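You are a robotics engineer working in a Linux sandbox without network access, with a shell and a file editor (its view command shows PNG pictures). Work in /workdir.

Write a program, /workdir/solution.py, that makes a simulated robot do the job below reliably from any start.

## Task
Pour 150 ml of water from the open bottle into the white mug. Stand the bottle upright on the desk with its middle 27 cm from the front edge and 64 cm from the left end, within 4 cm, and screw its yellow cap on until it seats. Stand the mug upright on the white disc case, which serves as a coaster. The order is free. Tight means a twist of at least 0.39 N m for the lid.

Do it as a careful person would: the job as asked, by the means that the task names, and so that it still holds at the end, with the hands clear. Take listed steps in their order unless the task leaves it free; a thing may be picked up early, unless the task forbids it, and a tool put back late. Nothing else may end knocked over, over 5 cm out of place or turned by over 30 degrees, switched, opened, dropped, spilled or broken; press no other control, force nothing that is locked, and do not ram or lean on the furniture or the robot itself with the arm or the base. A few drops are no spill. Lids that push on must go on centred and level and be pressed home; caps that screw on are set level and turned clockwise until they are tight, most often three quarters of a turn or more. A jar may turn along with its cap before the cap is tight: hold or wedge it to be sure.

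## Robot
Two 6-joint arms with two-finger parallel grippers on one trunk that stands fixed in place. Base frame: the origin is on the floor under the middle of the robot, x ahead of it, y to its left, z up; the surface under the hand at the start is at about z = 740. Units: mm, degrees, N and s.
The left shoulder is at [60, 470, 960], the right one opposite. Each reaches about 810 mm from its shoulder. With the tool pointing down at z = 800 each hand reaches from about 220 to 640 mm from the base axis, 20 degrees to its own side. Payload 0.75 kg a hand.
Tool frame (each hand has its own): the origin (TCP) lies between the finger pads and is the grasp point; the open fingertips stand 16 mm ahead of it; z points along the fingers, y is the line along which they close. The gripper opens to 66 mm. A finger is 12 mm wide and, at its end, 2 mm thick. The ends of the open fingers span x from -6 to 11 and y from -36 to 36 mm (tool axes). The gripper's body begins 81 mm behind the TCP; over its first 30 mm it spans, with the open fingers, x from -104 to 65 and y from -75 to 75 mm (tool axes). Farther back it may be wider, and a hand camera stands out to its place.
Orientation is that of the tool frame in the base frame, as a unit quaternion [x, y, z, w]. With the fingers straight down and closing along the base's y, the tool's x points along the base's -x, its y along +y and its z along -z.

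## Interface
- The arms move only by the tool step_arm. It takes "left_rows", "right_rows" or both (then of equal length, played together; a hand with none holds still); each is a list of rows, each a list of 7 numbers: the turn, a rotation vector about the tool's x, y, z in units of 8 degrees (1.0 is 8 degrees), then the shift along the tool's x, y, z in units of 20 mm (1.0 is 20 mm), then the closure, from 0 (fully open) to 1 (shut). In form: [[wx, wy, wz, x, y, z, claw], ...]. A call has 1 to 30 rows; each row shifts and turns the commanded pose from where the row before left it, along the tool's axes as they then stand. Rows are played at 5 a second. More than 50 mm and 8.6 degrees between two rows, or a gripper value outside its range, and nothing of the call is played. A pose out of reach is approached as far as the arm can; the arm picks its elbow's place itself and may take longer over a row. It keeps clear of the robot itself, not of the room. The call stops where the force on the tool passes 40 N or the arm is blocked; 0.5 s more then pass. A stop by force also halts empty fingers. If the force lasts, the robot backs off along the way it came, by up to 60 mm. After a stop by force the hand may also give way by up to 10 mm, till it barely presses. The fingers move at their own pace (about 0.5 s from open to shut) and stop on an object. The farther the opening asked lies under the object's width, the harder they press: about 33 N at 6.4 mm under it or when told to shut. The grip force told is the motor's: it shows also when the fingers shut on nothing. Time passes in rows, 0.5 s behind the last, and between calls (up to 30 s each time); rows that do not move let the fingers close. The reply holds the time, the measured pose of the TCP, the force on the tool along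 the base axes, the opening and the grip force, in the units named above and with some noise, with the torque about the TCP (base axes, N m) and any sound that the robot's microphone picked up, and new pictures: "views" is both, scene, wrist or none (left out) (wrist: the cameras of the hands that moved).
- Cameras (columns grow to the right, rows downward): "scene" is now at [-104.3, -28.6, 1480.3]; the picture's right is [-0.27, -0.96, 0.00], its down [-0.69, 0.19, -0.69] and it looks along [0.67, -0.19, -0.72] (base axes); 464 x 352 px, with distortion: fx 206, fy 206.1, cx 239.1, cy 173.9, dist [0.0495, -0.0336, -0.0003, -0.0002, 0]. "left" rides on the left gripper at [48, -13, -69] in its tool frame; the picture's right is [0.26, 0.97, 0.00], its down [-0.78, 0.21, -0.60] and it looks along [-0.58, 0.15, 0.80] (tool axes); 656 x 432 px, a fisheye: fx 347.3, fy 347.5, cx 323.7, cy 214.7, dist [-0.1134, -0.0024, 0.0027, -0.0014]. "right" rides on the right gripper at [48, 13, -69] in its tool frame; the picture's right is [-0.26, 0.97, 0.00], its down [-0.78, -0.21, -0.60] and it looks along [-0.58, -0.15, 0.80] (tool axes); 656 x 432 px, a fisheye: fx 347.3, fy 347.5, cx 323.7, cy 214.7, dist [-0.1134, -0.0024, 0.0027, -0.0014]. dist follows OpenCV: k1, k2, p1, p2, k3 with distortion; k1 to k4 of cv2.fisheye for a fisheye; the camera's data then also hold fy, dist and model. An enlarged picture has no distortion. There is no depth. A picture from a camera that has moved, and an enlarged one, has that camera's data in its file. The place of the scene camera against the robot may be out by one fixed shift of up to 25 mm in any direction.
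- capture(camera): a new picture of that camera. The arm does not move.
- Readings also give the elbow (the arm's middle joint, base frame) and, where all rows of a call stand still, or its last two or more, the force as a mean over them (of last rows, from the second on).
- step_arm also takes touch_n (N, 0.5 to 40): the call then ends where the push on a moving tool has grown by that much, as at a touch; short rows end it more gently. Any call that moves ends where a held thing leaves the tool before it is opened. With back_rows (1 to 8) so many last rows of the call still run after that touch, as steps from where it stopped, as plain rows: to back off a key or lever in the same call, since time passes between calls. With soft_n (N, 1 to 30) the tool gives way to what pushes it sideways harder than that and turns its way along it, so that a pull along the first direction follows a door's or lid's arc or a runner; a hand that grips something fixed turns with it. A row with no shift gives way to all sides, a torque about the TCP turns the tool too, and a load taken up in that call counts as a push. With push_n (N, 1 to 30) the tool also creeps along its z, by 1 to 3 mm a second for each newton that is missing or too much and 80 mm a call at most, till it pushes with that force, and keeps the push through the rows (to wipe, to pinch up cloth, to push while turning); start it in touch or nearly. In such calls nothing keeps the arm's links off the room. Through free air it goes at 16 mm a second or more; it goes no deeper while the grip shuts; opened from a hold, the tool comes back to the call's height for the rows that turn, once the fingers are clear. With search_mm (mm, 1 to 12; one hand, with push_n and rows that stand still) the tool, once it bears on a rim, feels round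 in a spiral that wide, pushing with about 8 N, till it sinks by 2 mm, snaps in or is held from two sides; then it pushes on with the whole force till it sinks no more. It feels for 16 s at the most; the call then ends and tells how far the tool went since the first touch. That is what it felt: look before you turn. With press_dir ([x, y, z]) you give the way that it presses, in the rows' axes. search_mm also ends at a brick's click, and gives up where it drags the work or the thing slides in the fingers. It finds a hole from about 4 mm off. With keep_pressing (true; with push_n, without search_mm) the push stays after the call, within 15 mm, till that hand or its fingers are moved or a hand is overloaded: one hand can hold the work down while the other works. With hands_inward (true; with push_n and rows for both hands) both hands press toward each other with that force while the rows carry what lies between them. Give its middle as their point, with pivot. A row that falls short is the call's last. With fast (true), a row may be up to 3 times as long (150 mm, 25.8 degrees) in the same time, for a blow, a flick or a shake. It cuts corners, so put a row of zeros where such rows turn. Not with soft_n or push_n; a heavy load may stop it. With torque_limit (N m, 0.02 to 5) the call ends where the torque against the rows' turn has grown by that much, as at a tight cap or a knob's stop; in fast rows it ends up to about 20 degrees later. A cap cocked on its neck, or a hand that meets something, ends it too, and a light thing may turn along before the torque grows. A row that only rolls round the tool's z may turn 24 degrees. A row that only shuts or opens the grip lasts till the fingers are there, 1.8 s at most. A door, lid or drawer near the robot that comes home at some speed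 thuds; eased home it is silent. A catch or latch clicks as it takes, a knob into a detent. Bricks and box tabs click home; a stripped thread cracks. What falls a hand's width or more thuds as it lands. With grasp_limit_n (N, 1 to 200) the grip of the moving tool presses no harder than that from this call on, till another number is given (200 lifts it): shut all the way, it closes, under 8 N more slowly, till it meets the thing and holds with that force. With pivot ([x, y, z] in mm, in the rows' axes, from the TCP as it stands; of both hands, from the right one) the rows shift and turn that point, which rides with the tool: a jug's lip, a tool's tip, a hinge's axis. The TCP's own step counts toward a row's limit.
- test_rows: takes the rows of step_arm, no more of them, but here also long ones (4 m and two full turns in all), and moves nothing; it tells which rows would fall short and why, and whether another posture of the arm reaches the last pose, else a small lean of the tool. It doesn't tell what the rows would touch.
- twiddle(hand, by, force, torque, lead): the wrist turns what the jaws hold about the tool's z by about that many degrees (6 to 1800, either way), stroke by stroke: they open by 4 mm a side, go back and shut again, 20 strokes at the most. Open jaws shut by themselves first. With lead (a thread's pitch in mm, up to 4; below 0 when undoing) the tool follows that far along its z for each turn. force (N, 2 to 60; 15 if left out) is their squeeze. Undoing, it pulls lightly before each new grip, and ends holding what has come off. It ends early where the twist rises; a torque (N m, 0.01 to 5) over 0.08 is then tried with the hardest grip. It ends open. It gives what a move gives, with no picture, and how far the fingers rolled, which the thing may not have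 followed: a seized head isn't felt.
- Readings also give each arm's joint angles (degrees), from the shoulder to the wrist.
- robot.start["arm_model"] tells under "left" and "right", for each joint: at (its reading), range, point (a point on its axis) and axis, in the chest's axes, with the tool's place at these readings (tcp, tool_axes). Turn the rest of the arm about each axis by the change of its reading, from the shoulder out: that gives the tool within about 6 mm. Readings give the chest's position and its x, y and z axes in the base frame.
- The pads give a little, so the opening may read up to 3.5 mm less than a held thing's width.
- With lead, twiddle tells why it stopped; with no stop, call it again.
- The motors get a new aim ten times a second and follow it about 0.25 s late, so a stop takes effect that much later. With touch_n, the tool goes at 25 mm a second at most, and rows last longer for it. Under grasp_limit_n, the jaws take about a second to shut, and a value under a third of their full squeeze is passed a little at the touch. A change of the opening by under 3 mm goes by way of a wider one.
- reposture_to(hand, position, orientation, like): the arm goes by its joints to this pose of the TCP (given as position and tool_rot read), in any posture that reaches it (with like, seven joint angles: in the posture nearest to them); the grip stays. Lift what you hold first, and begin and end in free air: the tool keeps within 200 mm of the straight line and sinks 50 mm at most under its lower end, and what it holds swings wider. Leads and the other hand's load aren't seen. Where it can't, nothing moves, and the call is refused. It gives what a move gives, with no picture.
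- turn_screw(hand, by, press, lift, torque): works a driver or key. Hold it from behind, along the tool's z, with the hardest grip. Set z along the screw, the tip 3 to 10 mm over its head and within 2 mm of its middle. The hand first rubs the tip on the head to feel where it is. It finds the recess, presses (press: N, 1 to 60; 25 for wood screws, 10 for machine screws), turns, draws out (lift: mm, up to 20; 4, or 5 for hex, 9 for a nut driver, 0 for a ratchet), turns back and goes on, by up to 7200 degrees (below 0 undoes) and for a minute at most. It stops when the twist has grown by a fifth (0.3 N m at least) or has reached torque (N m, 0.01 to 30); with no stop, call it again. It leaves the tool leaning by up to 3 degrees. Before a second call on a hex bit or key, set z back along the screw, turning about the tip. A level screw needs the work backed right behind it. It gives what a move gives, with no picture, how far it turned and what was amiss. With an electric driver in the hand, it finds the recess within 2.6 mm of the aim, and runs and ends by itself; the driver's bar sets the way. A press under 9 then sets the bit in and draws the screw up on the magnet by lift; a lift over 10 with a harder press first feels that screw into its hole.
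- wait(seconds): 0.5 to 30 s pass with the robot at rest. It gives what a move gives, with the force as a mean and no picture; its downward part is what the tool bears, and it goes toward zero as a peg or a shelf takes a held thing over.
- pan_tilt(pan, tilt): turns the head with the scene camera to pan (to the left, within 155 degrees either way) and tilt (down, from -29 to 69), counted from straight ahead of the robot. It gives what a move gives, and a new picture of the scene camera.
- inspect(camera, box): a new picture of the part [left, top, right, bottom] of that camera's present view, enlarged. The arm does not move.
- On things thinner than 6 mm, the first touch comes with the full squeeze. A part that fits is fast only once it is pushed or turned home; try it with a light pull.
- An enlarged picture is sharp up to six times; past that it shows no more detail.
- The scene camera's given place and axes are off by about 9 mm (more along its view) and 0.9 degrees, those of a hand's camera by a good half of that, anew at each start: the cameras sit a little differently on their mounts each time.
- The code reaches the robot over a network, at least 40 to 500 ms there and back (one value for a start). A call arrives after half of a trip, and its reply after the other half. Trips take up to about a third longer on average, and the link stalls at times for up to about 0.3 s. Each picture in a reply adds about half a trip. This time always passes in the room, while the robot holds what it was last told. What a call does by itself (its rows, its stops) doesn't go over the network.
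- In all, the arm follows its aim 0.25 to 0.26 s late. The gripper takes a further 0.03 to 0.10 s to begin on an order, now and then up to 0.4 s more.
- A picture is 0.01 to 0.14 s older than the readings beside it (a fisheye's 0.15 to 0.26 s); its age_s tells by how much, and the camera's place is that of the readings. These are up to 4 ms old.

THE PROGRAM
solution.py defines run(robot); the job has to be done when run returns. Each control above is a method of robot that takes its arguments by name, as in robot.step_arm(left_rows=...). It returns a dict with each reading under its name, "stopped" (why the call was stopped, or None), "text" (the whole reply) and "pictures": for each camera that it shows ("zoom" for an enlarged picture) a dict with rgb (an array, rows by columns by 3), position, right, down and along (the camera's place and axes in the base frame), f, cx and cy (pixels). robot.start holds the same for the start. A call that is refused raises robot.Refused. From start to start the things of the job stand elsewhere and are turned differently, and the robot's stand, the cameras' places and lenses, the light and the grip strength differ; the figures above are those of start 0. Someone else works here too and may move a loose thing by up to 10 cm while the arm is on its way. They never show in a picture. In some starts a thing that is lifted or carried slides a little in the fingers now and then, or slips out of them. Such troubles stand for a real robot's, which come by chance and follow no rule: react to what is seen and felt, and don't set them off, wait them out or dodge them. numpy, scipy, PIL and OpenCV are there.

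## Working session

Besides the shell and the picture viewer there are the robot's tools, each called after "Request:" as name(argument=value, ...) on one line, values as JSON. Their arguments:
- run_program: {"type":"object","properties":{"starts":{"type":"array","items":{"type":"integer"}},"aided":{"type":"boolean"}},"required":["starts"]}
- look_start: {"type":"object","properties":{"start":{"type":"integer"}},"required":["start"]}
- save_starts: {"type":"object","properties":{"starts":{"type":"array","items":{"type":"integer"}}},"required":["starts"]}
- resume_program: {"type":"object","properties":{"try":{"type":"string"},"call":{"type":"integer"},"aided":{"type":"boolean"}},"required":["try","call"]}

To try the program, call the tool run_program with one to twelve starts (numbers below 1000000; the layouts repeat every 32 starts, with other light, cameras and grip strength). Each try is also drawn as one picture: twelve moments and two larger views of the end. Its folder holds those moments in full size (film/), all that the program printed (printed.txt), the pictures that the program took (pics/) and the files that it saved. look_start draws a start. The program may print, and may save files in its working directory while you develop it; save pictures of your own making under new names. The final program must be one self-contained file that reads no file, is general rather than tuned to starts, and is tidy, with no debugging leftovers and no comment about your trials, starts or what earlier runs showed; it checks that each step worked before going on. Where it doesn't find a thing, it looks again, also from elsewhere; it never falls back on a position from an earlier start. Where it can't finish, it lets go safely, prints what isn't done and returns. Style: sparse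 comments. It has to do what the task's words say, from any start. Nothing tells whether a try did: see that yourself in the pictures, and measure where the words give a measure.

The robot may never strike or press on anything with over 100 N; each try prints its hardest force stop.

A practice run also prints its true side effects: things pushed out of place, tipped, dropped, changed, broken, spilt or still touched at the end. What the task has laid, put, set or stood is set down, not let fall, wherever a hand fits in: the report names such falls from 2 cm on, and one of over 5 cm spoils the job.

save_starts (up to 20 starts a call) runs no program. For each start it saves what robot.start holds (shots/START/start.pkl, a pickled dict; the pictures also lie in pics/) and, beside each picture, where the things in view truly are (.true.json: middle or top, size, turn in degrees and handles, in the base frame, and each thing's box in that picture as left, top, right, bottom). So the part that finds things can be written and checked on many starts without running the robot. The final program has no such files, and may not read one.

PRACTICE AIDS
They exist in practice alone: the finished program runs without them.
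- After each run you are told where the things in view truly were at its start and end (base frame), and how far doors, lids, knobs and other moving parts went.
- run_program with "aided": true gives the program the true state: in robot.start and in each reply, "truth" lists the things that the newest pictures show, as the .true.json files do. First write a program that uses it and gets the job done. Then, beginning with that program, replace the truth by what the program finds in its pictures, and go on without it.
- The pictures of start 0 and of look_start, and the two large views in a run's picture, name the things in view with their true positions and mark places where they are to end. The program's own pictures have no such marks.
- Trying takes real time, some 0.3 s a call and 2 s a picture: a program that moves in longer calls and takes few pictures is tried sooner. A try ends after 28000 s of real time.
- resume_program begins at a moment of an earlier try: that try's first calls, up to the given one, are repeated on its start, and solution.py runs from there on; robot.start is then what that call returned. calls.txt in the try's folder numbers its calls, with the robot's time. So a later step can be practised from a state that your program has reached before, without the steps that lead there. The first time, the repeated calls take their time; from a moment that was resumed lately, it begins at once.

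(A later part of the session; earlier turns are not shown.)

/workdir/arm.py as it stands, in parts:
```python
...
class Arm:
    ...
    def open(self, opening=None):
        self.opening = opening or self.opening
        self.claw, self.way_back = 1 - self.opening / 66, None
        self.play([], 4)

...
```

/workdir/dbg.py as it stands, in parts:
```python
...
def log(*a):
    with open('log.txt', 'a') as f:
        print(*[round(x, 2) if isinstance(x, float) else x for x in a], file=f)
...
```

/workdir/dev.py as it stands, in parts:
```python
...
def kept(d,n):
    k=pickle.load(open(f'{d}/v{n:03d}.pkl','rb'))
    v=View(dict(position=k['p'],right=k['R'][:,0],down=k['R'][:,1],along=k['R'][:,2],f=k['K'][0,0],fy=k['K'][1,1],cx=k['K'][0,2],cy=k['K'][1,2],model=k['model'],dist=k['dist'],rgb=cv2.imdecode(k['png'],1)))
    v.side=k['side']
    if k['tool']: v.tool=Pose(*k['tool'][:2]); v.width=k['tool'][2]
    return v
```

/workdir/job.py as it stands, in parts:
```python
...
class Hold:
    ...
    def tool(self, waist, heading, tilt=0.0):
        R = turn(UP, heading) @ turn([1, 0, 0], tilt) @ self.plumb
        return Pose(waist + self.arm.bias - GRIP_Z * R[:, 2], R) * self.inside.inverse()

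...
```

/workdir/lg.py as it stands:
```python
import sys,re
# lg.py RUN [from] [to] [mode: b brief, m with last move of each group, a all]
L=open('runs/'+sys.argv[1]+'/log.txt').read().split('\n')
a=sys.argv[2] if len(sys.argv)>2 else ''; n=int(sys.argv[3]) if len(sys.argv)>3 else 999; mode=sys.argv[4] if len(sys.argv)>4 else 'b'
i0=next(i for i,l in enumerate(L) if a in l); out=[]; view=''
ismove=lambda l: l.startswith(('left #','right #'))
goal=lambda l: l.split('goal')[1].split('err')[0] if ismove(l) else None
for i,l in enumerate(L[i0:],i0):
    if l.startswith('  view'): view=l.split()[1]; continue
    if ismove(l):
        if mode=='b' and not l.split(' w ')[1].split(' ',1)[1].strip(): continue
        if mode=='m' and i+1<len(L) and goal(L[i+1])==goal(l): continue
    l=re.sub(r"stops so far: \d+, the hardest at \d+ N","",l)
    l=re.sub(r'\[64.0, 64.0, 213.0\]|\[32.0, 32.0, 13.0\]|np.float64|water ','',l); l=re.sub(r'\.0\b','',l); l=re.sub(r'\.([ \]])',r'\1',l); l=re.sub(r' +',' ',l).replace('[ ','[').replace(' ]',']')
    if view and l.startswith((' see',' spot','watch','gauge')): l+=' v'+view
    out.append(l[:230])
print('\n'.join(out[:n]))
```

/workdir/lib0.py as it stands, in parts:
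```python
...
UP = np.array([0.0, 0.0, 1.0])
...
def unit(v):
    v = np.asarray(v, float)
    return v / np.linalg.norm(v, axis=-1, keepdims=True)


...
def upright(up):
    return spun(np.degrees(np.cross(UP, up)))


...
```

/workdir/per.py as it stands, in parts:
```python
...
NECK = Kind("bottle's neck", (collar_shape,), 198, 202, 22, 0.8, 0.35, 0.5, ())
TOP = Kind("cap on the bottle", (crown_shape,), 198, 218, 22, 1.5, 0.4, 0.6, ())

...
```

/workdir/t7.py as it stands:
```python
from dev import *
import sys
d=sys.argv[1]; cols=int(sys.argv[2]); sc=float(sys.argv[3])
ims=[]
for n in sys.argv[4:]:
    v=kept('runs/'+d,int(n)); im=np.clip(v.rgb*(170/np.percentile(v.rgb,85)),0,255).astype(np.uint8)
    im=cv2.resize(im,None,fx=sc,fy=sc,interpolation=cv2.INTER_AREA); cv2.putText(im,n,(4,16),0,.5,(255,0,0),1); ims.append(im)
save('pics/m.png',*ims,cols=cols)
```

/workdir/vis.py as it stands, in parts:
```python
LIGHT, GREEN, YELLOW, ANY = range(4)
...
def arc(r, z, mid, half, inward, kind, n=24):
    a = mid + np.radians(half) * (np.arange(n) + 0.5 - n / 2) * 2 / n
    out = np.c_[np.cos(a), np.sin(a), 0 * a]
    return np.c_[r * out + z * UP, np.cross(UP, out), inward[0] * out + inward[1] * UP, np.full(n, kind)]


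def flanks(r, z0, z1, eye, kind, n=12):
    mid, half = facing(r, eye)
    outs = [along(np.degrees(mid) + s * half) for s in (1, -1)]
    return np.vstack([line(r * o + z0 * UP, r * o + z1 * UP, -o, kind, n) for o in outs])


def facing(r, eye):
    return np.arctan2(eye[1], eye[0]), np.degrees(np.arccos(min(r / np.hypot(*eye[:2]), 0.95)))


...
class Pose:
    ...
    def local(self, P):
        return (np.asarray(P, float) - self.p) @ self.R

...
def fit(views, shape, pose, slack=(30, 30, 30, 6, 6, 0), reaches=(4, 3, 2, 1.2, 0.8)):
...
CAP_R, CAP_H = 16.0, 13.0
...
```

```bash
cd /workdir; python3 lg.py 019_start1 'right #263' 150 m | cut -c1-165 | sed 's/cap on the bottle/top/; s/ \[740, 953\]//' | awk '/TRUE bottle/{b=$3$4; next} /TRUE lid/{print $0, "B", b; next} {print}'
```

```text
right #263 t 424.4 goal [400.1 -469.9 1100] err [1 0.3 -5.5] [-0.1 0.9 0.1] F [5 -0 5] q [0 -3 86 -0 97 0] w 48 
right #264 t 426.4 goal [379.1 -259.1 1040] err [-2.6 -4.3 -5.3] [-0.6 0.9 -0.6] F [-11 -7 -6] q [33 4 89 0 87 0] w 48 
right #265 t 430.3 goal [379.1 -259.1 836.7] err [-0.9 -0.1 -0.4] [-0.2 0.2 -0.1] F [2 1 6] q [34 18 111 0 51 0] w 48 
 see cap [358.1 -247.5 736.2] [0.5 -0.5] 0.77 in tool [9.4 20.9 86.8] v94
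right #267 t 434 goal [358.5 -248 790.2] err [0.2 -1.7 -0.6] [-0.2 0.1 -0.2] F [3 2 5] q [36 23 115 1 42 2] w 48 
 see cap [360.5 -249.5 736.5] [1 -0.4] 0.72 in tool [-2.7 -1.4 39.8] v95
right #271 t 438.6 goal [361.1 -249.8 773.5] err [-0.3 -0.6 -1.8] [-0 0.3 -0.2] F [-10 -5 2] q [36 26 115 2 40 1] w 48 
 see cap [361.2 -249.9 737.3] [1.2 -0.3] 0.69 in tool [-1.6 -0.2 21.3] v96
right #273 t 441.3 goal [361.1 -249.8 773.5] err [0.8 -0.3 -0.9] [-0.1 0.4 -0.1] F [-8 -6 3] q [36 26 114 2 41 -74] w 48 
ROLL -75
 see cap [358.6 -248.5 737.6] [1 -0.5] 0.78 in tool [-2.5 1.9 21.8] v97
right #275 t 444.3 goal [361.1 -249.8 773.5] err [1.8 0.4 -0.9] [0 0.2 -0.1] F [-5 -3 3] q [36 26 114 2 40 -149] w 48 
ROLL -150
 see cap [357.1 -250.2 737.6] [1.4 -0.5] 0.76 in tool [-5.9 1.3 21.8] v98
right #277 t 449.2 goal [361.1 -249.8 773.5] err [1 1 -0.6] [-0.1 0.5 0.1] F [-2 -1 3] q [36 26 114 2 41 76] w 48 
ROLL 75
 see cap [360.2 -252.4 737.4] [1.3 -0.6] 0.68 in tool [-2.3 -3.7 22.3] v99
right #279 t 451.9 goal [361.1 -249.8 773.5] err [1.5 1 -0.7] [0 0.3 0.1] F [-2 -2 5] q [36 26 114 2 41 151] w 48 
ROLL 150
 see cap [357.8 -252.3 737.3] [1.3 -0.7] 0.76 in tool [-5.9 -2 22.1] v100
right #281 t 456.1 goal [361.1 -249.8 773.5] err [1.1 0.6 -0.9] [-0.1 0.4 -0.5] F [-7 -4 4] q [36 26 114 2 41 1] w 48 
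ROLL 0
 see cap [361.1 -249.8 737.3] [1.5 -0.3] 0.7 in tool [0.4 -0.5 22.1] v101
right #284 t 460.2 goal [361.7 -250 759.3] err [0.8 0.9 0.5] [-0 0.3 0.3] F [-6 -3 6] q [36 28 114 2 39 0] w 30.5 
 TRUE lid [360, -249, 747] -90 0 [740, 753] B 
right #286 t 462.4 goal [361.7 -250 784.3] err [-3.9 -2.7 -12.6] [-0.9 1.8 0.3] F [-1 0 -10] q [36 26 114 2 43 0] w 30.5 
 see cap [355.9 -253.8 750.1] [3.2 1] 0.59 in tool [0.7 -0.3 8.8] v102
inside [1.1 -0.4 21.7]
right #291 t 472 goal [466.8 -112.9 1012.3] err [0.1 0.9 -2.3] [0.1 0 0.2] F [24 20 8] q [41 46 28 1 107 -1] w 30.5 
 see bottle's neck [438.5 -102.4 746] [1.3 -0.4] 0.67 in tool [11.4 21.1 62.3] v103
right #295 t 478.8 goal [444.5 -103.1 988.6] err [-0.5 -0.6 -2.5] [-0.2 0.2 -0] F [1 0 -8] q [43 39 45 1 97 2] w 30.5 
 see bottle's neck [438.5 -101.6 743.4] [1.3 -0.3] 0.52 in tool [-1 0.8 40.4] v104
 TRUE lid [443, -104, 972] -84 1 [965, 979] B [445,-103,
right #298 t 481.9 goal [445.2 -103.3 986] err [-1.1 0.6 1.2] [0.1 -0 0.1] F [11 10 -1] q [43 39 45 1 97 76] w 30.5 
ROLL 75
 see bottle's neck [440.4 -103.8 734] [1.3 -0.4] 0.45 in tool [-3.4 -1.5 51.1] v105
 TRUE lid [443, -99, 973] -159 3 [966, 981] B [445,-103,
right #301 t 485 goal [444.1 -104.1 986] err [-0.9 0.9 0.2] [0.2 -0.2 0.2] F [21 21 6] q [43 38 46 1 96 151] w 30.5 
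ROLL 150
 see bottle's neck [438.2 -101.7 744.9] [1.4 -0.4] 0.5 in tool [-0.3 0.3 39.2] v106
 TRUE lid [446, -99, 972] 126 3 [965, 980] B [445,-103,
right #304 t 490.2 goal [443.3 -102.2 986] err [-0.4 -0.6 6.9] [0.3 -0.5 -0.6] F [17 16 6] q [43 38 45 1 97 -73] w 30.5 
ROLL -75
 see bottle's neck [437.4 -99.1 735.1] [1.4 -0.3] 0.49 in tool [-2.2 -0.8 55.7] v107
 TRUE lid [445, -104, 979] -10 1 [972, 986] B [445,-103,
right #307 t 493.3 goal [443.1 -103.6 986] err [-1 0.2 5.6] [0.2 -0.4 -0.5] F [12 12 4] q [44 38 45 1 97 -148] w 30.5 
ROLL -150
 see bottle's neck [436 -101.3 736.8] [1.3 -0.4] 0.45 in tool [-1.5 0.2 52.7] v108
 TRUE lid [447, -101, 978] 65 2 [970, 985] B [445,-103,
right #310 t 496.3 goal [440.4 -103.6 975.5] err [0 -1.1 1] [-0.1 -0.1 0.1] F [20 19 5] q [44 38 50 1 93 -148] w 30.5 
GAP 4 read [0.1 -1.1 5]
 see bottle's neck [436.9 -101.3 737.4] [1.3 -0.5] 0.36 in tool [1.1 -0.9 36.9] v109
 TRUE lid [445, -103, 963] 66 3 [955, 970] B [445,-103,
right #313 t 498.4 goal [441 -103.9 972.1] err [-1 -1.1 1.1] [-0.1 -0.1 0.1] F [21 20 5] q [44 38 50 1 93 -148] w 30.5 
GAP 0 read [-1 -1.1 1.1]
 see bottle's neck [437.4 -101.5 737.8] [1.2 -0.6] 0.37 in tool [1.5 -0.8 33.3] v110
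 TRUE lid [445, -103, 959] 66 3 [952, 967] B [445,-103,
right #316 t 500.5 goal [441.4 -104.3 969.5] err [-1.5 -0.6 1.2] [-0.1 -0.1 0.1] F [21 19 4] q [44 37 51 1 92 -148] w 30.5 
GAP -3 read [-1.6 -0.6 -1.8]
 see bottle's neck [437.2 -101 737.1] [1.2 -0.6] 0.34 in tool [1.4 -0.7 31.2] v111
 TRUE lid [444, -103, 957] 66 3 [949, 964] B [445,-103,
right #319 t 502.5 goal [441.4 -104.3 966.5] err [-2.3 -1.1 3.2] [-0.2 0.2 0.1] F [-6 -6 -8] q [44 37 51 1 92 -148] w 30.5 
GAP -6 read [-2.4 -1.1 -2.8]
 see bottle's neck [436.9 -101.4 737.5] [1.2 -0.7] 0.33 in tool [2.3 -0.9 30] v112
 TRUE lid [444, -103, 956] 66 3 [948, 964] B [445,-103,
right #322 t 504.6 goal [441.3 -104.2 963.5] err [-1.6 -0.3 8.3] [0.1 -0.2 0.2] F [-7 -8 -6] q [44 37 51 1 92 -148] w 30.5 
GAP -9 read [-1.7 -0.1 -0.7]
 see bottle's neck [437.2 -101.1 737.4] [1.2 -0.6] 0.34 in tool [1.6 -0.4 32.2] v113
 TRUE lid [444, -102, 958] 66 3 [951, 966] B [445,-103,
right #325 t 506.8 goal [441.2 -104.2 960.5] err [-0.5 0.6 11.7] [0.2 -0.4 0.1] F [9 8 5] q [44 37 51 1 92 -148] w 30.5 
GAP -12 read [-0.6 0.8 -0.3]
 see bottle's neck [437.3 -101.2 737.1] [1.2 -0.6] 0.37 in tool [0.3 0.6 32.8] v114
 TRUE lid [445, -102, 958] 66 2 [951, 966] B [445,-103,
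right #328 t 508.8 goal [441.2 -104.2 957.5] err [-1 1.4 9.9] [0.4 -0.2 0.2] F [17 14 6] q [44 37 52 1 91 -148] w 30.5 
GAP -15 read [-1.2 1.7 -5.1]
 see bottle's neck [436.5 -99.9 737.1] [1.3 -0.6] 0.33 in tool [0.5 0.1 28.1] v115
 TRUE lid [445, -101, 953] 66 1 [946, 960] B [445,-102,
right #331 t 510.9 goal [441 -103.7 957.5] err [-2.3 1.2 9.9] [0.3 -0 0.8] F [-0 0 -4] q [44 37 52 1 91 -124] w 30.5 
twist 25 0.09
 TRUE lid [443, -102, 953] 42 1 [946, 960] B [444,-103,
right #333 t 512.9 goal [441.1 -103.2 957.5] err [-2.8 1.2 9.6] [0.2 -0.1 0.7] F [-2 -1 -4] q [44 37 52 1 91 -99] w 30.5 
twist 50 0.06
 TRUE lid [442, -103, 953] 17 1 [946, 960] B [443,-104,
right #335 t 514.9 goal [441.3 -102.8 957.5] err [-2.8 0.9 9.4] [0.2 -0.2 0.8] F [-14 -11 -9] q [44 37 52 1 91 -74] w 30.5 
twist 75 0.09
 TRUE lid [441, -103, 953] -8 1 [946, 960] B [443,-104,
right #337 t 516.7 goal [441.8 -102.5 957.5] err [-3.1 0.6 9.4] [0.2 -0.3 0.7] F [-14 -12 -11] q [44 37 52 1 91 -49] w 30.5 
twist 100 0.08
 TRUE lid [440, -104, 953] -33 2 [946, 960] B [442,-104,
right #339 t 518.5 goal [442.3 -102.5 957.5] err [-3.1 0.6 9.5] [0 -0.1 1] F [-19 -16 -13] q [44 38 51 1 92 -24] w 30.5 
twist 125 0.09
 TRUE lid [439, -103, 953] -58 2 [946, 960] B [442,-104,
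right #341 t 520.5 goal [442.7 -102.6 957.5] err [-3 1 9.5] [0.2 -0.2 0.9] F [4 6 0] q [44 38 51 1 92 1] w 30.5 
twist 150 0.04
 TRUE lid [439, -102, 953] -83 2 [945, 960] B [442,-104,
right #343 t 522.3 goal [443.1 -103 957.5] err [-2.9 1 9.3] [0 -0.1 0.5] F [-20 -18 -15] q [44 38 51 1 92 26] w 30.5 
twist 175 0.08
 TRUE lid [438, -101, 952] -109 3 [945, 960] B [442,-104,
right #345 t 524.3 goal [443.3 -103.4 957.5] err [-2.4 1.2 8.9] [0 -0.2 0.8] F [8 9 2] q [44 38 51 1 92 51] w 30.5 
twist 200 0.07
 TRUE lid [439, -100, 952] -133 3 [945, 959] B [443,-104,
right #347 t 526.3 goal [443.3 -103.9 957.5] err [-2 1.1 8.1] [0 -0.1 0.8] F [12 13 4] q [44 38 51 1 92 76] w 30.5 
twist 225 0.05
 TRUE lid [440, -99, 951] -158 3 [944, 959] B [443,-104,
right #349 t 528.4 goal [443 -104.4 957.5] err [-2.6 0.9 7.9] [-0.1 -0.2 1.5] F [-8 -6 -10] q [44 38 52 1 91 100] w 30.5 
twist 250 0.28
 TRUE lid [440, -99, 951] 177 3 [944, 959] B [443,-104,
right #351 t 530.4 goal [442.6 -104.7 957.5] err [-3.3 2 7.6] [0.1 -0.2 3.6] F [18 18 8] q [44 38 52 1 91 123] w 30.7 
twist 275 0.84
 TRUE lid [440, -98, 951] 155 2 [943, 958] B [442,-102,
right #353 t 532.2 goal [442.6 -104.7 957.5] err [-2.5 0.3 7.8] [-0.2 -0.2 0.1] F [2 3 -0] q [44 38 52 1 91 127] w 47.3 
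right #354 t 534.6 goal [442.6 -104.7 987.5] err [-2.5 -0.4 13.1] [0.2 -0.6 0.2] F [-15 -14 -8] q [44 37 45 1 97 127] w 47.3 
 see top [431.5 -100 734.5] [1.3 -0.3] 0.51 in tool [3.2 -2.6 48.1] v116
right #356 t 536.3 goal [442.6 -104.7 987.5] err [-2.3 -0.4 13.5] [0.2 -0.6 0.2] F [-13 -12 -7] q [44 37 45 1 97 127] w 47.3 
right #357 t 539.5 goal [442.6 -104.7 1055] err [-2.2 -1 7.6] [0.6 -1.1 0.3] F [-8 -7 -2] q [44 47 15 1 117 127] w 47.3 right hand out of reach, approached as far as
MISSED the right arm stopped: right hand out of reach, approached as far as the arm can
 TRUE mug [608, -29, 798] [116, 78, 95] 73 0 [750, 845] [[623, 22, 806]]
 TRUE lid [441, -98, 951] 156 2 [943, 958] B [442,-102,
right #360 t 542 goal [440.4 -105.7 1062.6] err [0.1 0.1 0.1] [0 -0.2 -0] F [-6 -6 -1] q [44 47 15 1 117 127] w 47.3 
right #361 t 543.1 goal [418.7 -126.4 1062.6] err [2.3 2.3 -15.1] [-1.1 1.3 0] F [22 19 10] q [43 33 45 1 104 127] w 47.3 
right #362 t 545.5 goal [400.1 -469.9 1100] err [4.3 1.6 -10.2] [0.1 1.8 -0.2] F [15 1 6] q [0 -1 86 0 97 0] w 47.3 
left #363 t 547.2 goal [435.5 -108.2 843.9] err [0.9 -1.8 0.2] [-0.5 0 -0.3] F [-1 1 5] q [57 54 80 2 -34 -4] w 66.2 
left #364 t 551 goal [435.5 -108.2 923.9] err [0.9 -0.4 -26.9] [1.1 0.9 -0.1] F [11 -15 -10] q [57 47 82 3 -26 -5] w 66.2 
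left #365 t 553.4 goal [435.5 -108.2 1055] err [3.8 -4.7 -32] [2.2 1.2 -0.3] F [-1 0 -10] q [57 37 80 3 -24 -3] w 66.2 
left #366 t 555.4 goal [515.6 406.1 1060] err [3.9 -2.3 -16.1] [0.3 1.9 -0.3] F [14 -3 -5] q [8 -2 136 -0 -42 0] w 66.2 
```

```bash
cd /workdir && cat > t20.py <<'E'
from dev import *
import re,sys
def views(d):
    L=open(f'runs/{d}/log.txt').read().split('\n'); out=[]; T={}; n=None; zpick=None
    for i,l in enumerate(L):
        if l.startswith('  view'): n=int(l.split()[1])
        if l.startswith('   see'):
            nums=[float(x) for x in re.findall(r'-?\d+\.?\d*',l)]
            out.append((i,n,l.split('[')[0][7:].strip(),np.array(nums[:3]),unit([nums[3]/57.3,nums[4]/57.3,1]),nums[5]))
    def truth(i,step):
        T={}
        while 0<i<len(L) and len(T)<2:
            i+=step; l=L[i]
            if l.startswith('right #'): break
            if 'TRUE' in l:
                nums=[float(x) for x in re.findall(r'-?\d+\.?\d*',l)]
                T['lid' if 'lid' in l else 'b']=np.array(nums[:3]+nums[7:8])
        return T if len(T)==2 else None
    return out,truth
def shape(k):
    def f(eye,low=0.0,high=CAP_H):
        mid, half = facing(k, eye)
        return np.vstack([arc(k - 0.7, high - 0.4, mid + np.pi, 175 - half, (-1, 0), YELLOW), arc(k, low + 0.3, mid, half - 5, (-1, 0), YELLOW), flanks(k, 1, high - 2, eye, YELLOW, 4)])
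    return f
k=float(sys.argv[1])
for d,held,zpick,first in (('018_start2',83,756.5,84),('018_start1',98,757.9,99),('019_start1',102,759.8,103)):
    out,truth=views(d); print(d)
    for i,n,name,p,up,sc in out:
        v=kept('runs/'+d,n)
        if name=='cap':
            f=fit([v],shape(k),Pose(p,upright(up)),(30,30,30,3,3,0),1.5*np.array([2.5,2,1.5,1,.6,.4]))
            if n==held: inside=v.tool.local(f.p); desk=zpick-inside[2]; print(' inside',inside,'desk',desk)
            elif abs(n-held)<8: print('   cap',n,f.p,round(f.score,2))
        if 'neck' in name and first<=n<first+14:
            c=p+200*up; c=v.p+(c-v.p)*(desk+200-v.p[2])/(c-v.p)[2]
            T=truth(i,1) or truth(i,-1); cap=v.tool(inside)
            off=cap-(c+13*UP); tx=v.tool.R[:2,:2]
            if T: t=T['lid'][:2]-T['b'][:2]; print('  ',n,'off',off,'true',t,T['lid'][2]-6.5-953,'tilt',T['lid'][3],'diff in tool',(t-off[:2])@tx)
E
python3 t20.py 16 | grep -v '   cap'; python3 t20.py 15.6
```

```text
018_start2
 inside [-0.46 -0.47 19.29] desk 737.2057677415249
   85 off [-0.97 -0.33 21.47] true [-1.  0.] 21.5 tilt 1.0 diff in tool [-0.25  0.21]
   86 off [-1.52 -1.38 11.88] true [-2. -1.] 11.5 tilt 1.0 diff in tool [-0.03  0.61]
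018_start1
 inside [ 0.8  -0.43 19.77] desk 738.1319985971628
   100 off [-1.77 -2.36 24.1 ] true [-2.  0.] 23.5 tilt 1.0 diff in tool [-1.41  1.9 ]
   101 off [-1.82 -0.6  11.56] true [-1.  1.] 11.5 tilt 1.0 diff in tool [-1.68  0.65]
019_start1
 inside [ 0.83 -0.37 21.76] desk 738.0446433849166
   104 off [-2.17 -3.31 12.9 ] true [-2. -1.] 12.5 tilt 1.0 diff in tool [-1.66  1.62]
   105 off [-1.17  1.75 14.23] true [-2.  4.] 13.5 tilt 3.0 diff in tool [1.92 1.43]
   106 off [ 1.95  3.92 13.23] true [1. 4.] 12.5 tilt 3.0 diff in tool [-0.22 -0.92]
   107 off [ 0.98 -1.93 19.88] true [ 0. -1.] 19.5 tilt 1.0 diff in tool [-1.26  0.47]
   108 off [ 2.16  0.56 18.6 ] true [2. 2.] 18.5 tilt 2.0 diff in tool [ 0.12 -1.44]
   109 off [-0.27 -0.74  3.47] true [0. 0.] 3.5 tilt 3.0 diff in tool [ 0.42 -0.67]
   110 off [-0.29 -0.57  0.29] true [0. 0.] -0.5 tilt 3.0 diff in tool [ 0.4 -0.5]
   111 off [-0.85 -0.71 -2.5 ] true [-1.  0.] -2.5 tilt 3.0 diff in tool [-0.   -0.73]
   112 off [-1.37 -0.73 -3.29] true [-1.  0.] -3.5 tilt 3.0 diff in tool [ 0.51 -0.64]
   113 off [-0.87 -0.34 -1.27] true [-1.  1.] -1.5 tilt 3.0 diff in tool [ 0.15 -1.34]
   114 off [-0.06  0.84 -1.  ] true [0. 1.] -1.5 tilt 2.0 diff in tool [ 0.09 -0.14]
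   115 off [-0.33  0.34 -5.69] true [0. 1.] -6.5 tilt 1.0 diff in tool [ 0.46 -0.58]
018_start2
   cap 80 [ 310.52 -197.92  731.79] 0.46
   cap 81 [ 310.41 -199.68  738.59] 0.82
   cap 82 [ 310.56 -199.78  738.64] 0.79
 inside [ 0.42 -0.17 17.51] desk 738.9873033181573
   85 off [-1.22 -0.51 21.48] true [-1.  0.] 21.5 tilt 1.0 diff in tool [-0.54  0.11]
   86 off [-1.73 -1.52 11.88] true [-2. -1.] 11.5 tilt 1.0 diff in tool [-0.26  0.52]
018_start1
   cap 95 [ 357.41 -248.01  740.41] 0.79
   cap 96 [ 359.42 -249.9   739.25] 0.7
   cap 97 [ 360.03 -250.46  739.95] 0.69
 inside [ 1.96 -0.08 17.82] desk 740.0771695395114
   100 off [-2.12 -2.5  24.12] true [-2.  0.] 23.5 tilt 1.0 diff in tool [-1.76  1.78]
   101 off [-2.1  -0.73 11.58] true [-1.  1.] 11.5 tilt 1.0 diff in tool [-1.97  0.57]
019_start1
   cap 95 [ 359.23 -249.92  739.28] 0.73
   cap 96 [ 359.98 -250.34  739.69] 0.69
   cap 97 [ 358.82 -249.73  739.81] 0.79
   cap 98 [ 358.44 -250.42  739.86] 0.75
   cap 99 [ 359.66 -251.27  739.73] 0.69
   cap 100 [ 358.79 -251.24  739.64] 0.73
   cap 101 [ 359.92 -250.19  739.65] 0.7
 inside [ 1.99 -0.04 19.78] desk 740.0231085724156
   104 off [-2.43 -3.41 12.92] true [-2. -1.] 12.5 tilt 1.0 diff in tool [-1.93  1.52]
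   105 off [-1.37  1.99 14.25] true [-2.  4.] 13.5 tilt 3.0 diff in tool [1.62 1.34]
   106 off [ 2.11  4.14 13.22] true [1. 4.] 12.5 tilt 3.0 diff in tool [-0.48 -1.01]
   107 off [ 1.04 -2.28 19.86] true [ 0. -1.] 19.5 tilt 1.0 diff in tool [-1.6   0.37]
   108 off [ 2.51  0.52 18.58] true [2. 2.] 18.5 tilt 2.0 diff in tool [-0.21 -1.55]
   109 off [-0.01 -0.74  3.44] true [0. 0.] 3.5 tilt 3.0 diff in tool [ 0.16 -0.73]
   110 off [-0.05 -0.57  0.27] true [0. 0.] -0.5 tilt 3.0 diff in tool [ 0.16 -0.55]
   111 off [-0.63 -0.71 -2.53] true [-1.  0.] -2.5 tilt 3.0 diff in tool [-0.22 -0.77]
   112 off [-1.14 -0.73 -3.32] true [-1.  0.] -3.5 tilt 3.0 diff in tool [ 0.29 -0.68]
   113 off [-0.64 -0.34 -1.29] true [-1.  1.] -1.5 tilt 3.0 diff in tool [-0.08 -1.39]
   114 off [ 0.16  0.82 -1.02] true [0. 1.] -1.5 tilt 2.0 diff in tool [-0.12 -0.21]
   115 off [-0.14  0.33 -5.71] true [0. 1.] -6.5 tilt 1.0 diff in tool [ 0.28 -0.63]
```

```bash
cd /workdir && python3 lg.py 018_start2 'right #182' 9 a | cut -c1-150; python3 lg.py 018_start2 'right #240' 16 a | cut -c1-150 | grep -v TRUE; python3 lg.py 018_start1 '===== seat_mug' 100 b | grep 'see mug\|TRUE mug\|pinch\|spot mug\|spot disc' | cut -c1-130; python3 t7.py 018_start2 3 0.6 22 23 80
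```

```text
right #182 t 351 goal [311.6 -199.4 769.9] err [-0.3 -0.4 -0.8] [-0.1 -0.1 -0.2] F [-2 -1 5] q [47 26 116 0 39 1] w 48.1 
 see cap [311.4 -199.4 736.3] [0.6 0.4] 0.77 in tool [-0.8 -0.1 19.3] v65
right #184 t 354.2 goal [311.7 -199.3 756.3] err [-2.1 -3.3 0.2] [-0.3 0.3 0.1] F [-7 -9 13] q [47 28 116 0 38 1] w 48 
right #185 t 355.8 goal [311.7 -199.3 756.3] err [-2 -3.1 0.2] [-0.5 0.4 0.4] F [-14 -16 15] q [47 28 116 0 38 1] w 48 
right #186 t 357.4 goal [311.7 -199.3 756.3] err [-1.9 -2.6 0.1] [-0.7 0.5 1] F [-15 -17 21] q [47 28 115 0 38 -0] w 47.5 
right #187 t 359 goal [311.7 -199.3 756.3] err [-1.8 -2.4 0.1] [-0.6 0.6 1.2] F [-13 -16 23] q [47 28 115 0 38 -0] w 47.5 
right #188 t 360.4 goal [311.7 -199.3 756.3] err [-1.7 -2.6 0.1] [-0.6 0.8 1.4] F [2 2 2] q [47 28 115 1 38 -1] w 47.7 | stopped in row 3 (right hand)
MISSED the right arm stopped: stopped in row 3 (right hand): the force on the tool passed its limit at 40 N (the readings are from after the stop); th
 TRUE bottle [352, -42, 847] 129 0 [740, 953]
right #240 t 462.2 goal [363.9 -46.9 1007] err [2 1.1 -6.3] [-0.2 0.1 -0.1] F [-14 -21 -8] q [54 37 46 0 98 -0] w 30.5 
 see bottle's neck [352.3 -43.6 741.7] [0.5 0.1] 0.75 in tool [4 10.2 57] v84
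right #242 t 466.2 goal [354.1 -43.7 992] err [3.5 1 -15.7] [-1.3 0.9 0.2] F [11 16 5] q [55 37 50 0 94 0] w 30.5 
right #243 t 467.7 goal [354.1 -43.7 992] err [0.5 0.1 -16.8] [-1.2 0.7 0.3] F [17 24 4] q [55 36 52 0 94 0] w 30.5 
right #244 t 469.3 goal [354.1 -43.7 992] err [0.3 0.7 -12.5] [-1 0.6 -0.1] F [1 2 -8] q [55 36 52 0 94 1] w 30.5 
right #245 t 470.8 goal [354.1 -43.7 992] err [-0.1 1.2 -3.3] [-0.2 0.4 -0.1] F [0 0 -8] q [55 35 51 0 94 1] w 30.5 
right #246 t 472.3 goal [354.1 -43.7 992] err [0.3 1 -1.6] [-0.1 0.1 -0.1] F [8 10 -3] q [55 35 51 0 94 1] w 30.5 
 see bottle's neck [352.2 -43.1 742.9] [0.5 0] 0.56 in tool [0.1 -0.6 46.1] v85
right #249 t 476 goal [353.8 -43.4 980.1] err [0.1 -0.1 1.2] [0 -0.2 -0.1] F [16 24 4] q [55 35 54 0 92 1] w 30.5 
 see bottle's neck [352.4 -43 742.6] [0.5 -0.1] 0.57 in tool [-0.7 -0.5 36.8] v86
right #252 t 487.6 goal [353.8 -43.4 980.1] err [-0.5 -0.1 -17.2] [3.1 -2.6 -0.2] F [-2 -3 -0] q [56 31 63 -0 82 1] w 30.5 the right tool went since t
MISSED the right arm stopped: stopped in row 5 (right hand): it sank and bears again, or is held from two sides; the commanded pose is now the measure
 spot disc case [432.2 174.1 744.6] 0.15 v17
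 spot disc case [433.8 151.5 743.5] 0.12 v18
 spot disc case [609.1 -61.2 731.3] 0.53 v19
 spot disc case [429.7 135.8 745.6] 0.11 v20
 spot disc case [430.4 206.4 745.4] 0.14 v21
 spot mug [456.6 -3.9 745.1] 0.9 v24
pinch None
 spot mug [455.5 -3.9 746.1] 0.87 v28
 spot disc case [605.2 -61.1 735.6] 1 v37
 spot mug [399 -38.7 745.2] 0.9 v39
pinch ('right', (13), (4), (41), (37), (1), (37))
 see mug [385.1 -24.6 742.3] [1.2 -1.4] 0.58 in tool [-51.6 23.9 119.1] v41
pinch ('right', (16), (5), (44), (24), (1), (37))
 see mug [397.1 -33 740.9] [-0.1 -0.1] 0.72 in tool [28.5 -46.6 34] v42
 TRUE mug [397, -6, 788] [116, 78, 95] 93 1 [739, 837] [[393, 48, 796]]
 TRUE mug [397, -5, 813] [116, 78, 95] 93 1 [764, 862] [[394, 49, 821]]
 TRUE mug [603, -32, 820] [116, 78, 95] 72 2 [771, 870] [[620, 19, 829]]
 TRUE mug [608, -29, 798] [116, 78, 95] 73 0 [750, 845] [[623, 22, 806]]
 spot mug [607.4 -56.8 755.5] 0.93 v44
 spot disc case [606.4 -61.1 735.9] 0.83 v45
 spot mug [607.3 -56.8 755.6] 0.93 v48
 spot mug [606.5 -56.7 756.3] 0.91 v51
 spot mug [606.1 -56.5 756.5] 0.87 v59
 spot mug [607.4 -56.8 755.6] 0.92 v72
 spot mug [606.2 -56.7 756.5] 0.9 v77
```

View /workdir/pics/m.png

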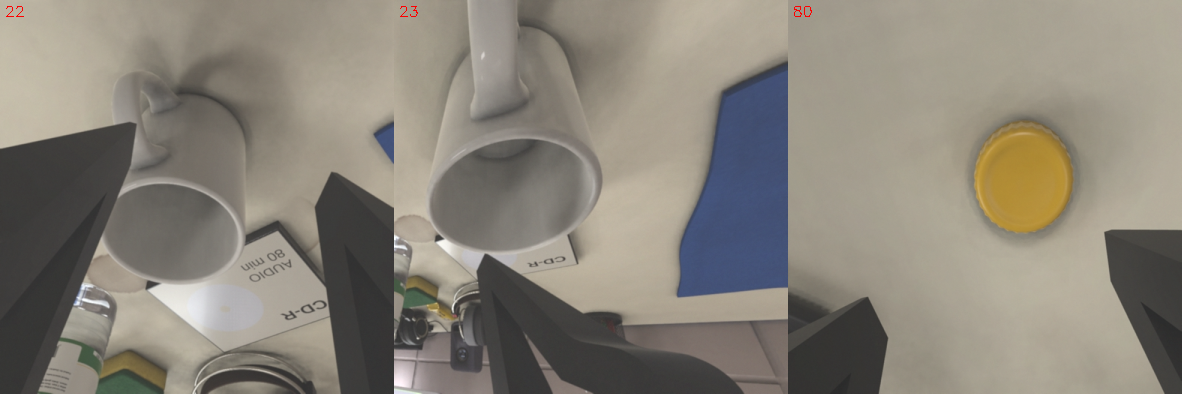

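```bash
cd /workdir && python3 lg.py 018_start1 'place [' 40 m | cut -c1-150 | sed -n 1,34p; python3 t7.py 018_start1 4 0.45 28 29 30 31 33 34 35 39
```

```text
place [484.5 -205.9 743] [30 -20 0]
right #39 t 42.6 goal [515.6 -405.9 1060] err [1.1 0.9 -7.9] [-0.4 1.1 0.3] F [6 2 1] q [8 -3 136 -0 -42 0] w 66 
right #40 t 44.8 goal [415.9 -193.5 1057.5] err [-0.2 -2.1 -6.1] [-0.5 0.7 -0.5] F [-10 -4 1] q [21 0 133 -52 -56 36] w 66 
 spot bottle [463.5 -105.1 741.7] 0.61 v27
 spot mug [455.5 -3.9 746.1] 0.87 v28
right #43 t 48.5 goal [418.4 -188.7 862.5] err [-2.6 -2.9 -4.8] [-0.6 0.7 -0] F [-7 -4 8] q [22 31 134 -44 -68 11] w 66 
 see bottle [477.1 -110.2 742.9] [-2.4 0.9] 0.86 in tool [-108.1 -6.1 80.8] v29
right #46 t 52.1 goal [444.4 -161 859.9] err [-0.1 -0.7 -3.6] [-0.3 0.5 -0.1] F [-8 -6 5] q [25 34 126 -41 -64 11] w 66 
 see bottle [475.7 -108.6 742.7] [-2.4 0.8] 0.81 in tool [-101.2 2.6 43.2] v30
right #48 t 56.5 goal [468.8 -105.9 915] err [0.8 0.2 -3.4] [-0.5 0.2 -0.2] F [-10 -7 5] q [31 29 116 -40 -51 19] w 66 
right #50 t 60.3 goal [470.1 -106.3 883] err [-0.5 1.2 -2.5] [-0.5 0.1 0.3] F [-11 -5 7] q [31 34 115 -38 -55 16] w 66 
 see bottle [472.7 -106 742.5] [-1.8 0.3] 0.61 in tool [-66.8 0.3 -13] v31
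right #54 t 67.5 goal [469.6 -105.1 845] err [1 0.9 -1.1] [0 -0.1 -0.1] F [-4 -4 6] q [31 41 113 -36 -59 13] w 58.6 
 see bottle [476.5 -103.5 743] [-2.7 -0.3] 0.47 in tool [-102.9 0.4 -18.6] v32
 spot bottle [468.9 -106.5 738.7] 0.39 v33
bias right [11.6 2.3 0]
 TRUE bottle [457, -94, 847] -3 0 [740, 953]
right #58 t 70.3 goal [469.6 -105.1 870] err [-1 -0.2 -25.5] [-1.2 1.9 0.1] F [9 6 -18] q [31 40 114 -37 -57 15] w 58.6 
 see bottle [472 -105.1 743.3] [-1.5 -0.2] 0.55 in tool [-102.2 0.3 -21.3] v34
right #60 t 75.1 goal [495.2 -203.3 868.6] err [-0.4 -2.5 -21.7] [-1.1 2 -0.1] F [8 4 -16] q [32 33 127 1 -57 -2] w 58.2 
 see bottle [496.7 -208.6 744.9] [-1 1.4] 0.55 in tool [-101 0.5 -24.9] v35
 TRUE bottle [484, -192, 852] -34 1 [745, 959]
right #66 t 83.7 goal [495.6 -203.1 858.9] err [4.7 2.9 -17.1] [1.2 -2 0] F [-4 -5 8] q [32 37 125 2 -61 -2] w 58.2 
right #67 t 85.1 goal [500.3 -200.2 841.8] err [0.2 0.2 -0.3] [-0 0.1 -0.2] F [-6 -5 8] q [32 37 125 2 -61 -2] w 66 
right #68 t 88.9 goal [500.3 -200.2 921.8] err [0.2 0.7 -13] [-0.5 0.7 -0.2] F [9 6 -11] q [32 24 127 2 -49 -2] w 66 
right #69 t 91.3 goal [500.3 -200.2 1055] err [-0.7 0.2 -18] [-1 1.5 0.2] F [-1 0 -10] q [32 8 126 2 -42 -2] w 66 
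right #70 t 92.6 goal [515.6 -405.9 1060] err [2.9 2.7 -14.5] [-0.2 1.9 0] F [12 4 -2] q [8 -2 136 1 -42 -0] w 66 
 TRUE bottle [489, -186, 846] -34 0 [740, 953]
 spot disc case [605.2 -61.1 735.6] 1 v37
 spot bottle [499.9 -197.2 739.7] 0.63 v38
 spot mug [399 -38.7 745.2] 0.9 v39
pinch ('right', (13), (4), (41), (37), (1), (37))
right #77 t 102.8 goal [400.1 -469.9 1100] err [0.8 1.1 -10.2] [-0.2 1.7 0.2] F [-4 1 -7] q [0 -2 87 -0 97 0] w 44.2 
right #78 t 105.6 goal [344.2 -95.5 1055] err [-2 -3.6 -6.9] [-0.9 0.8 -0.4] F [-9 -13 -6] q [54 12 77 -3 78 14] w 44.2 
```

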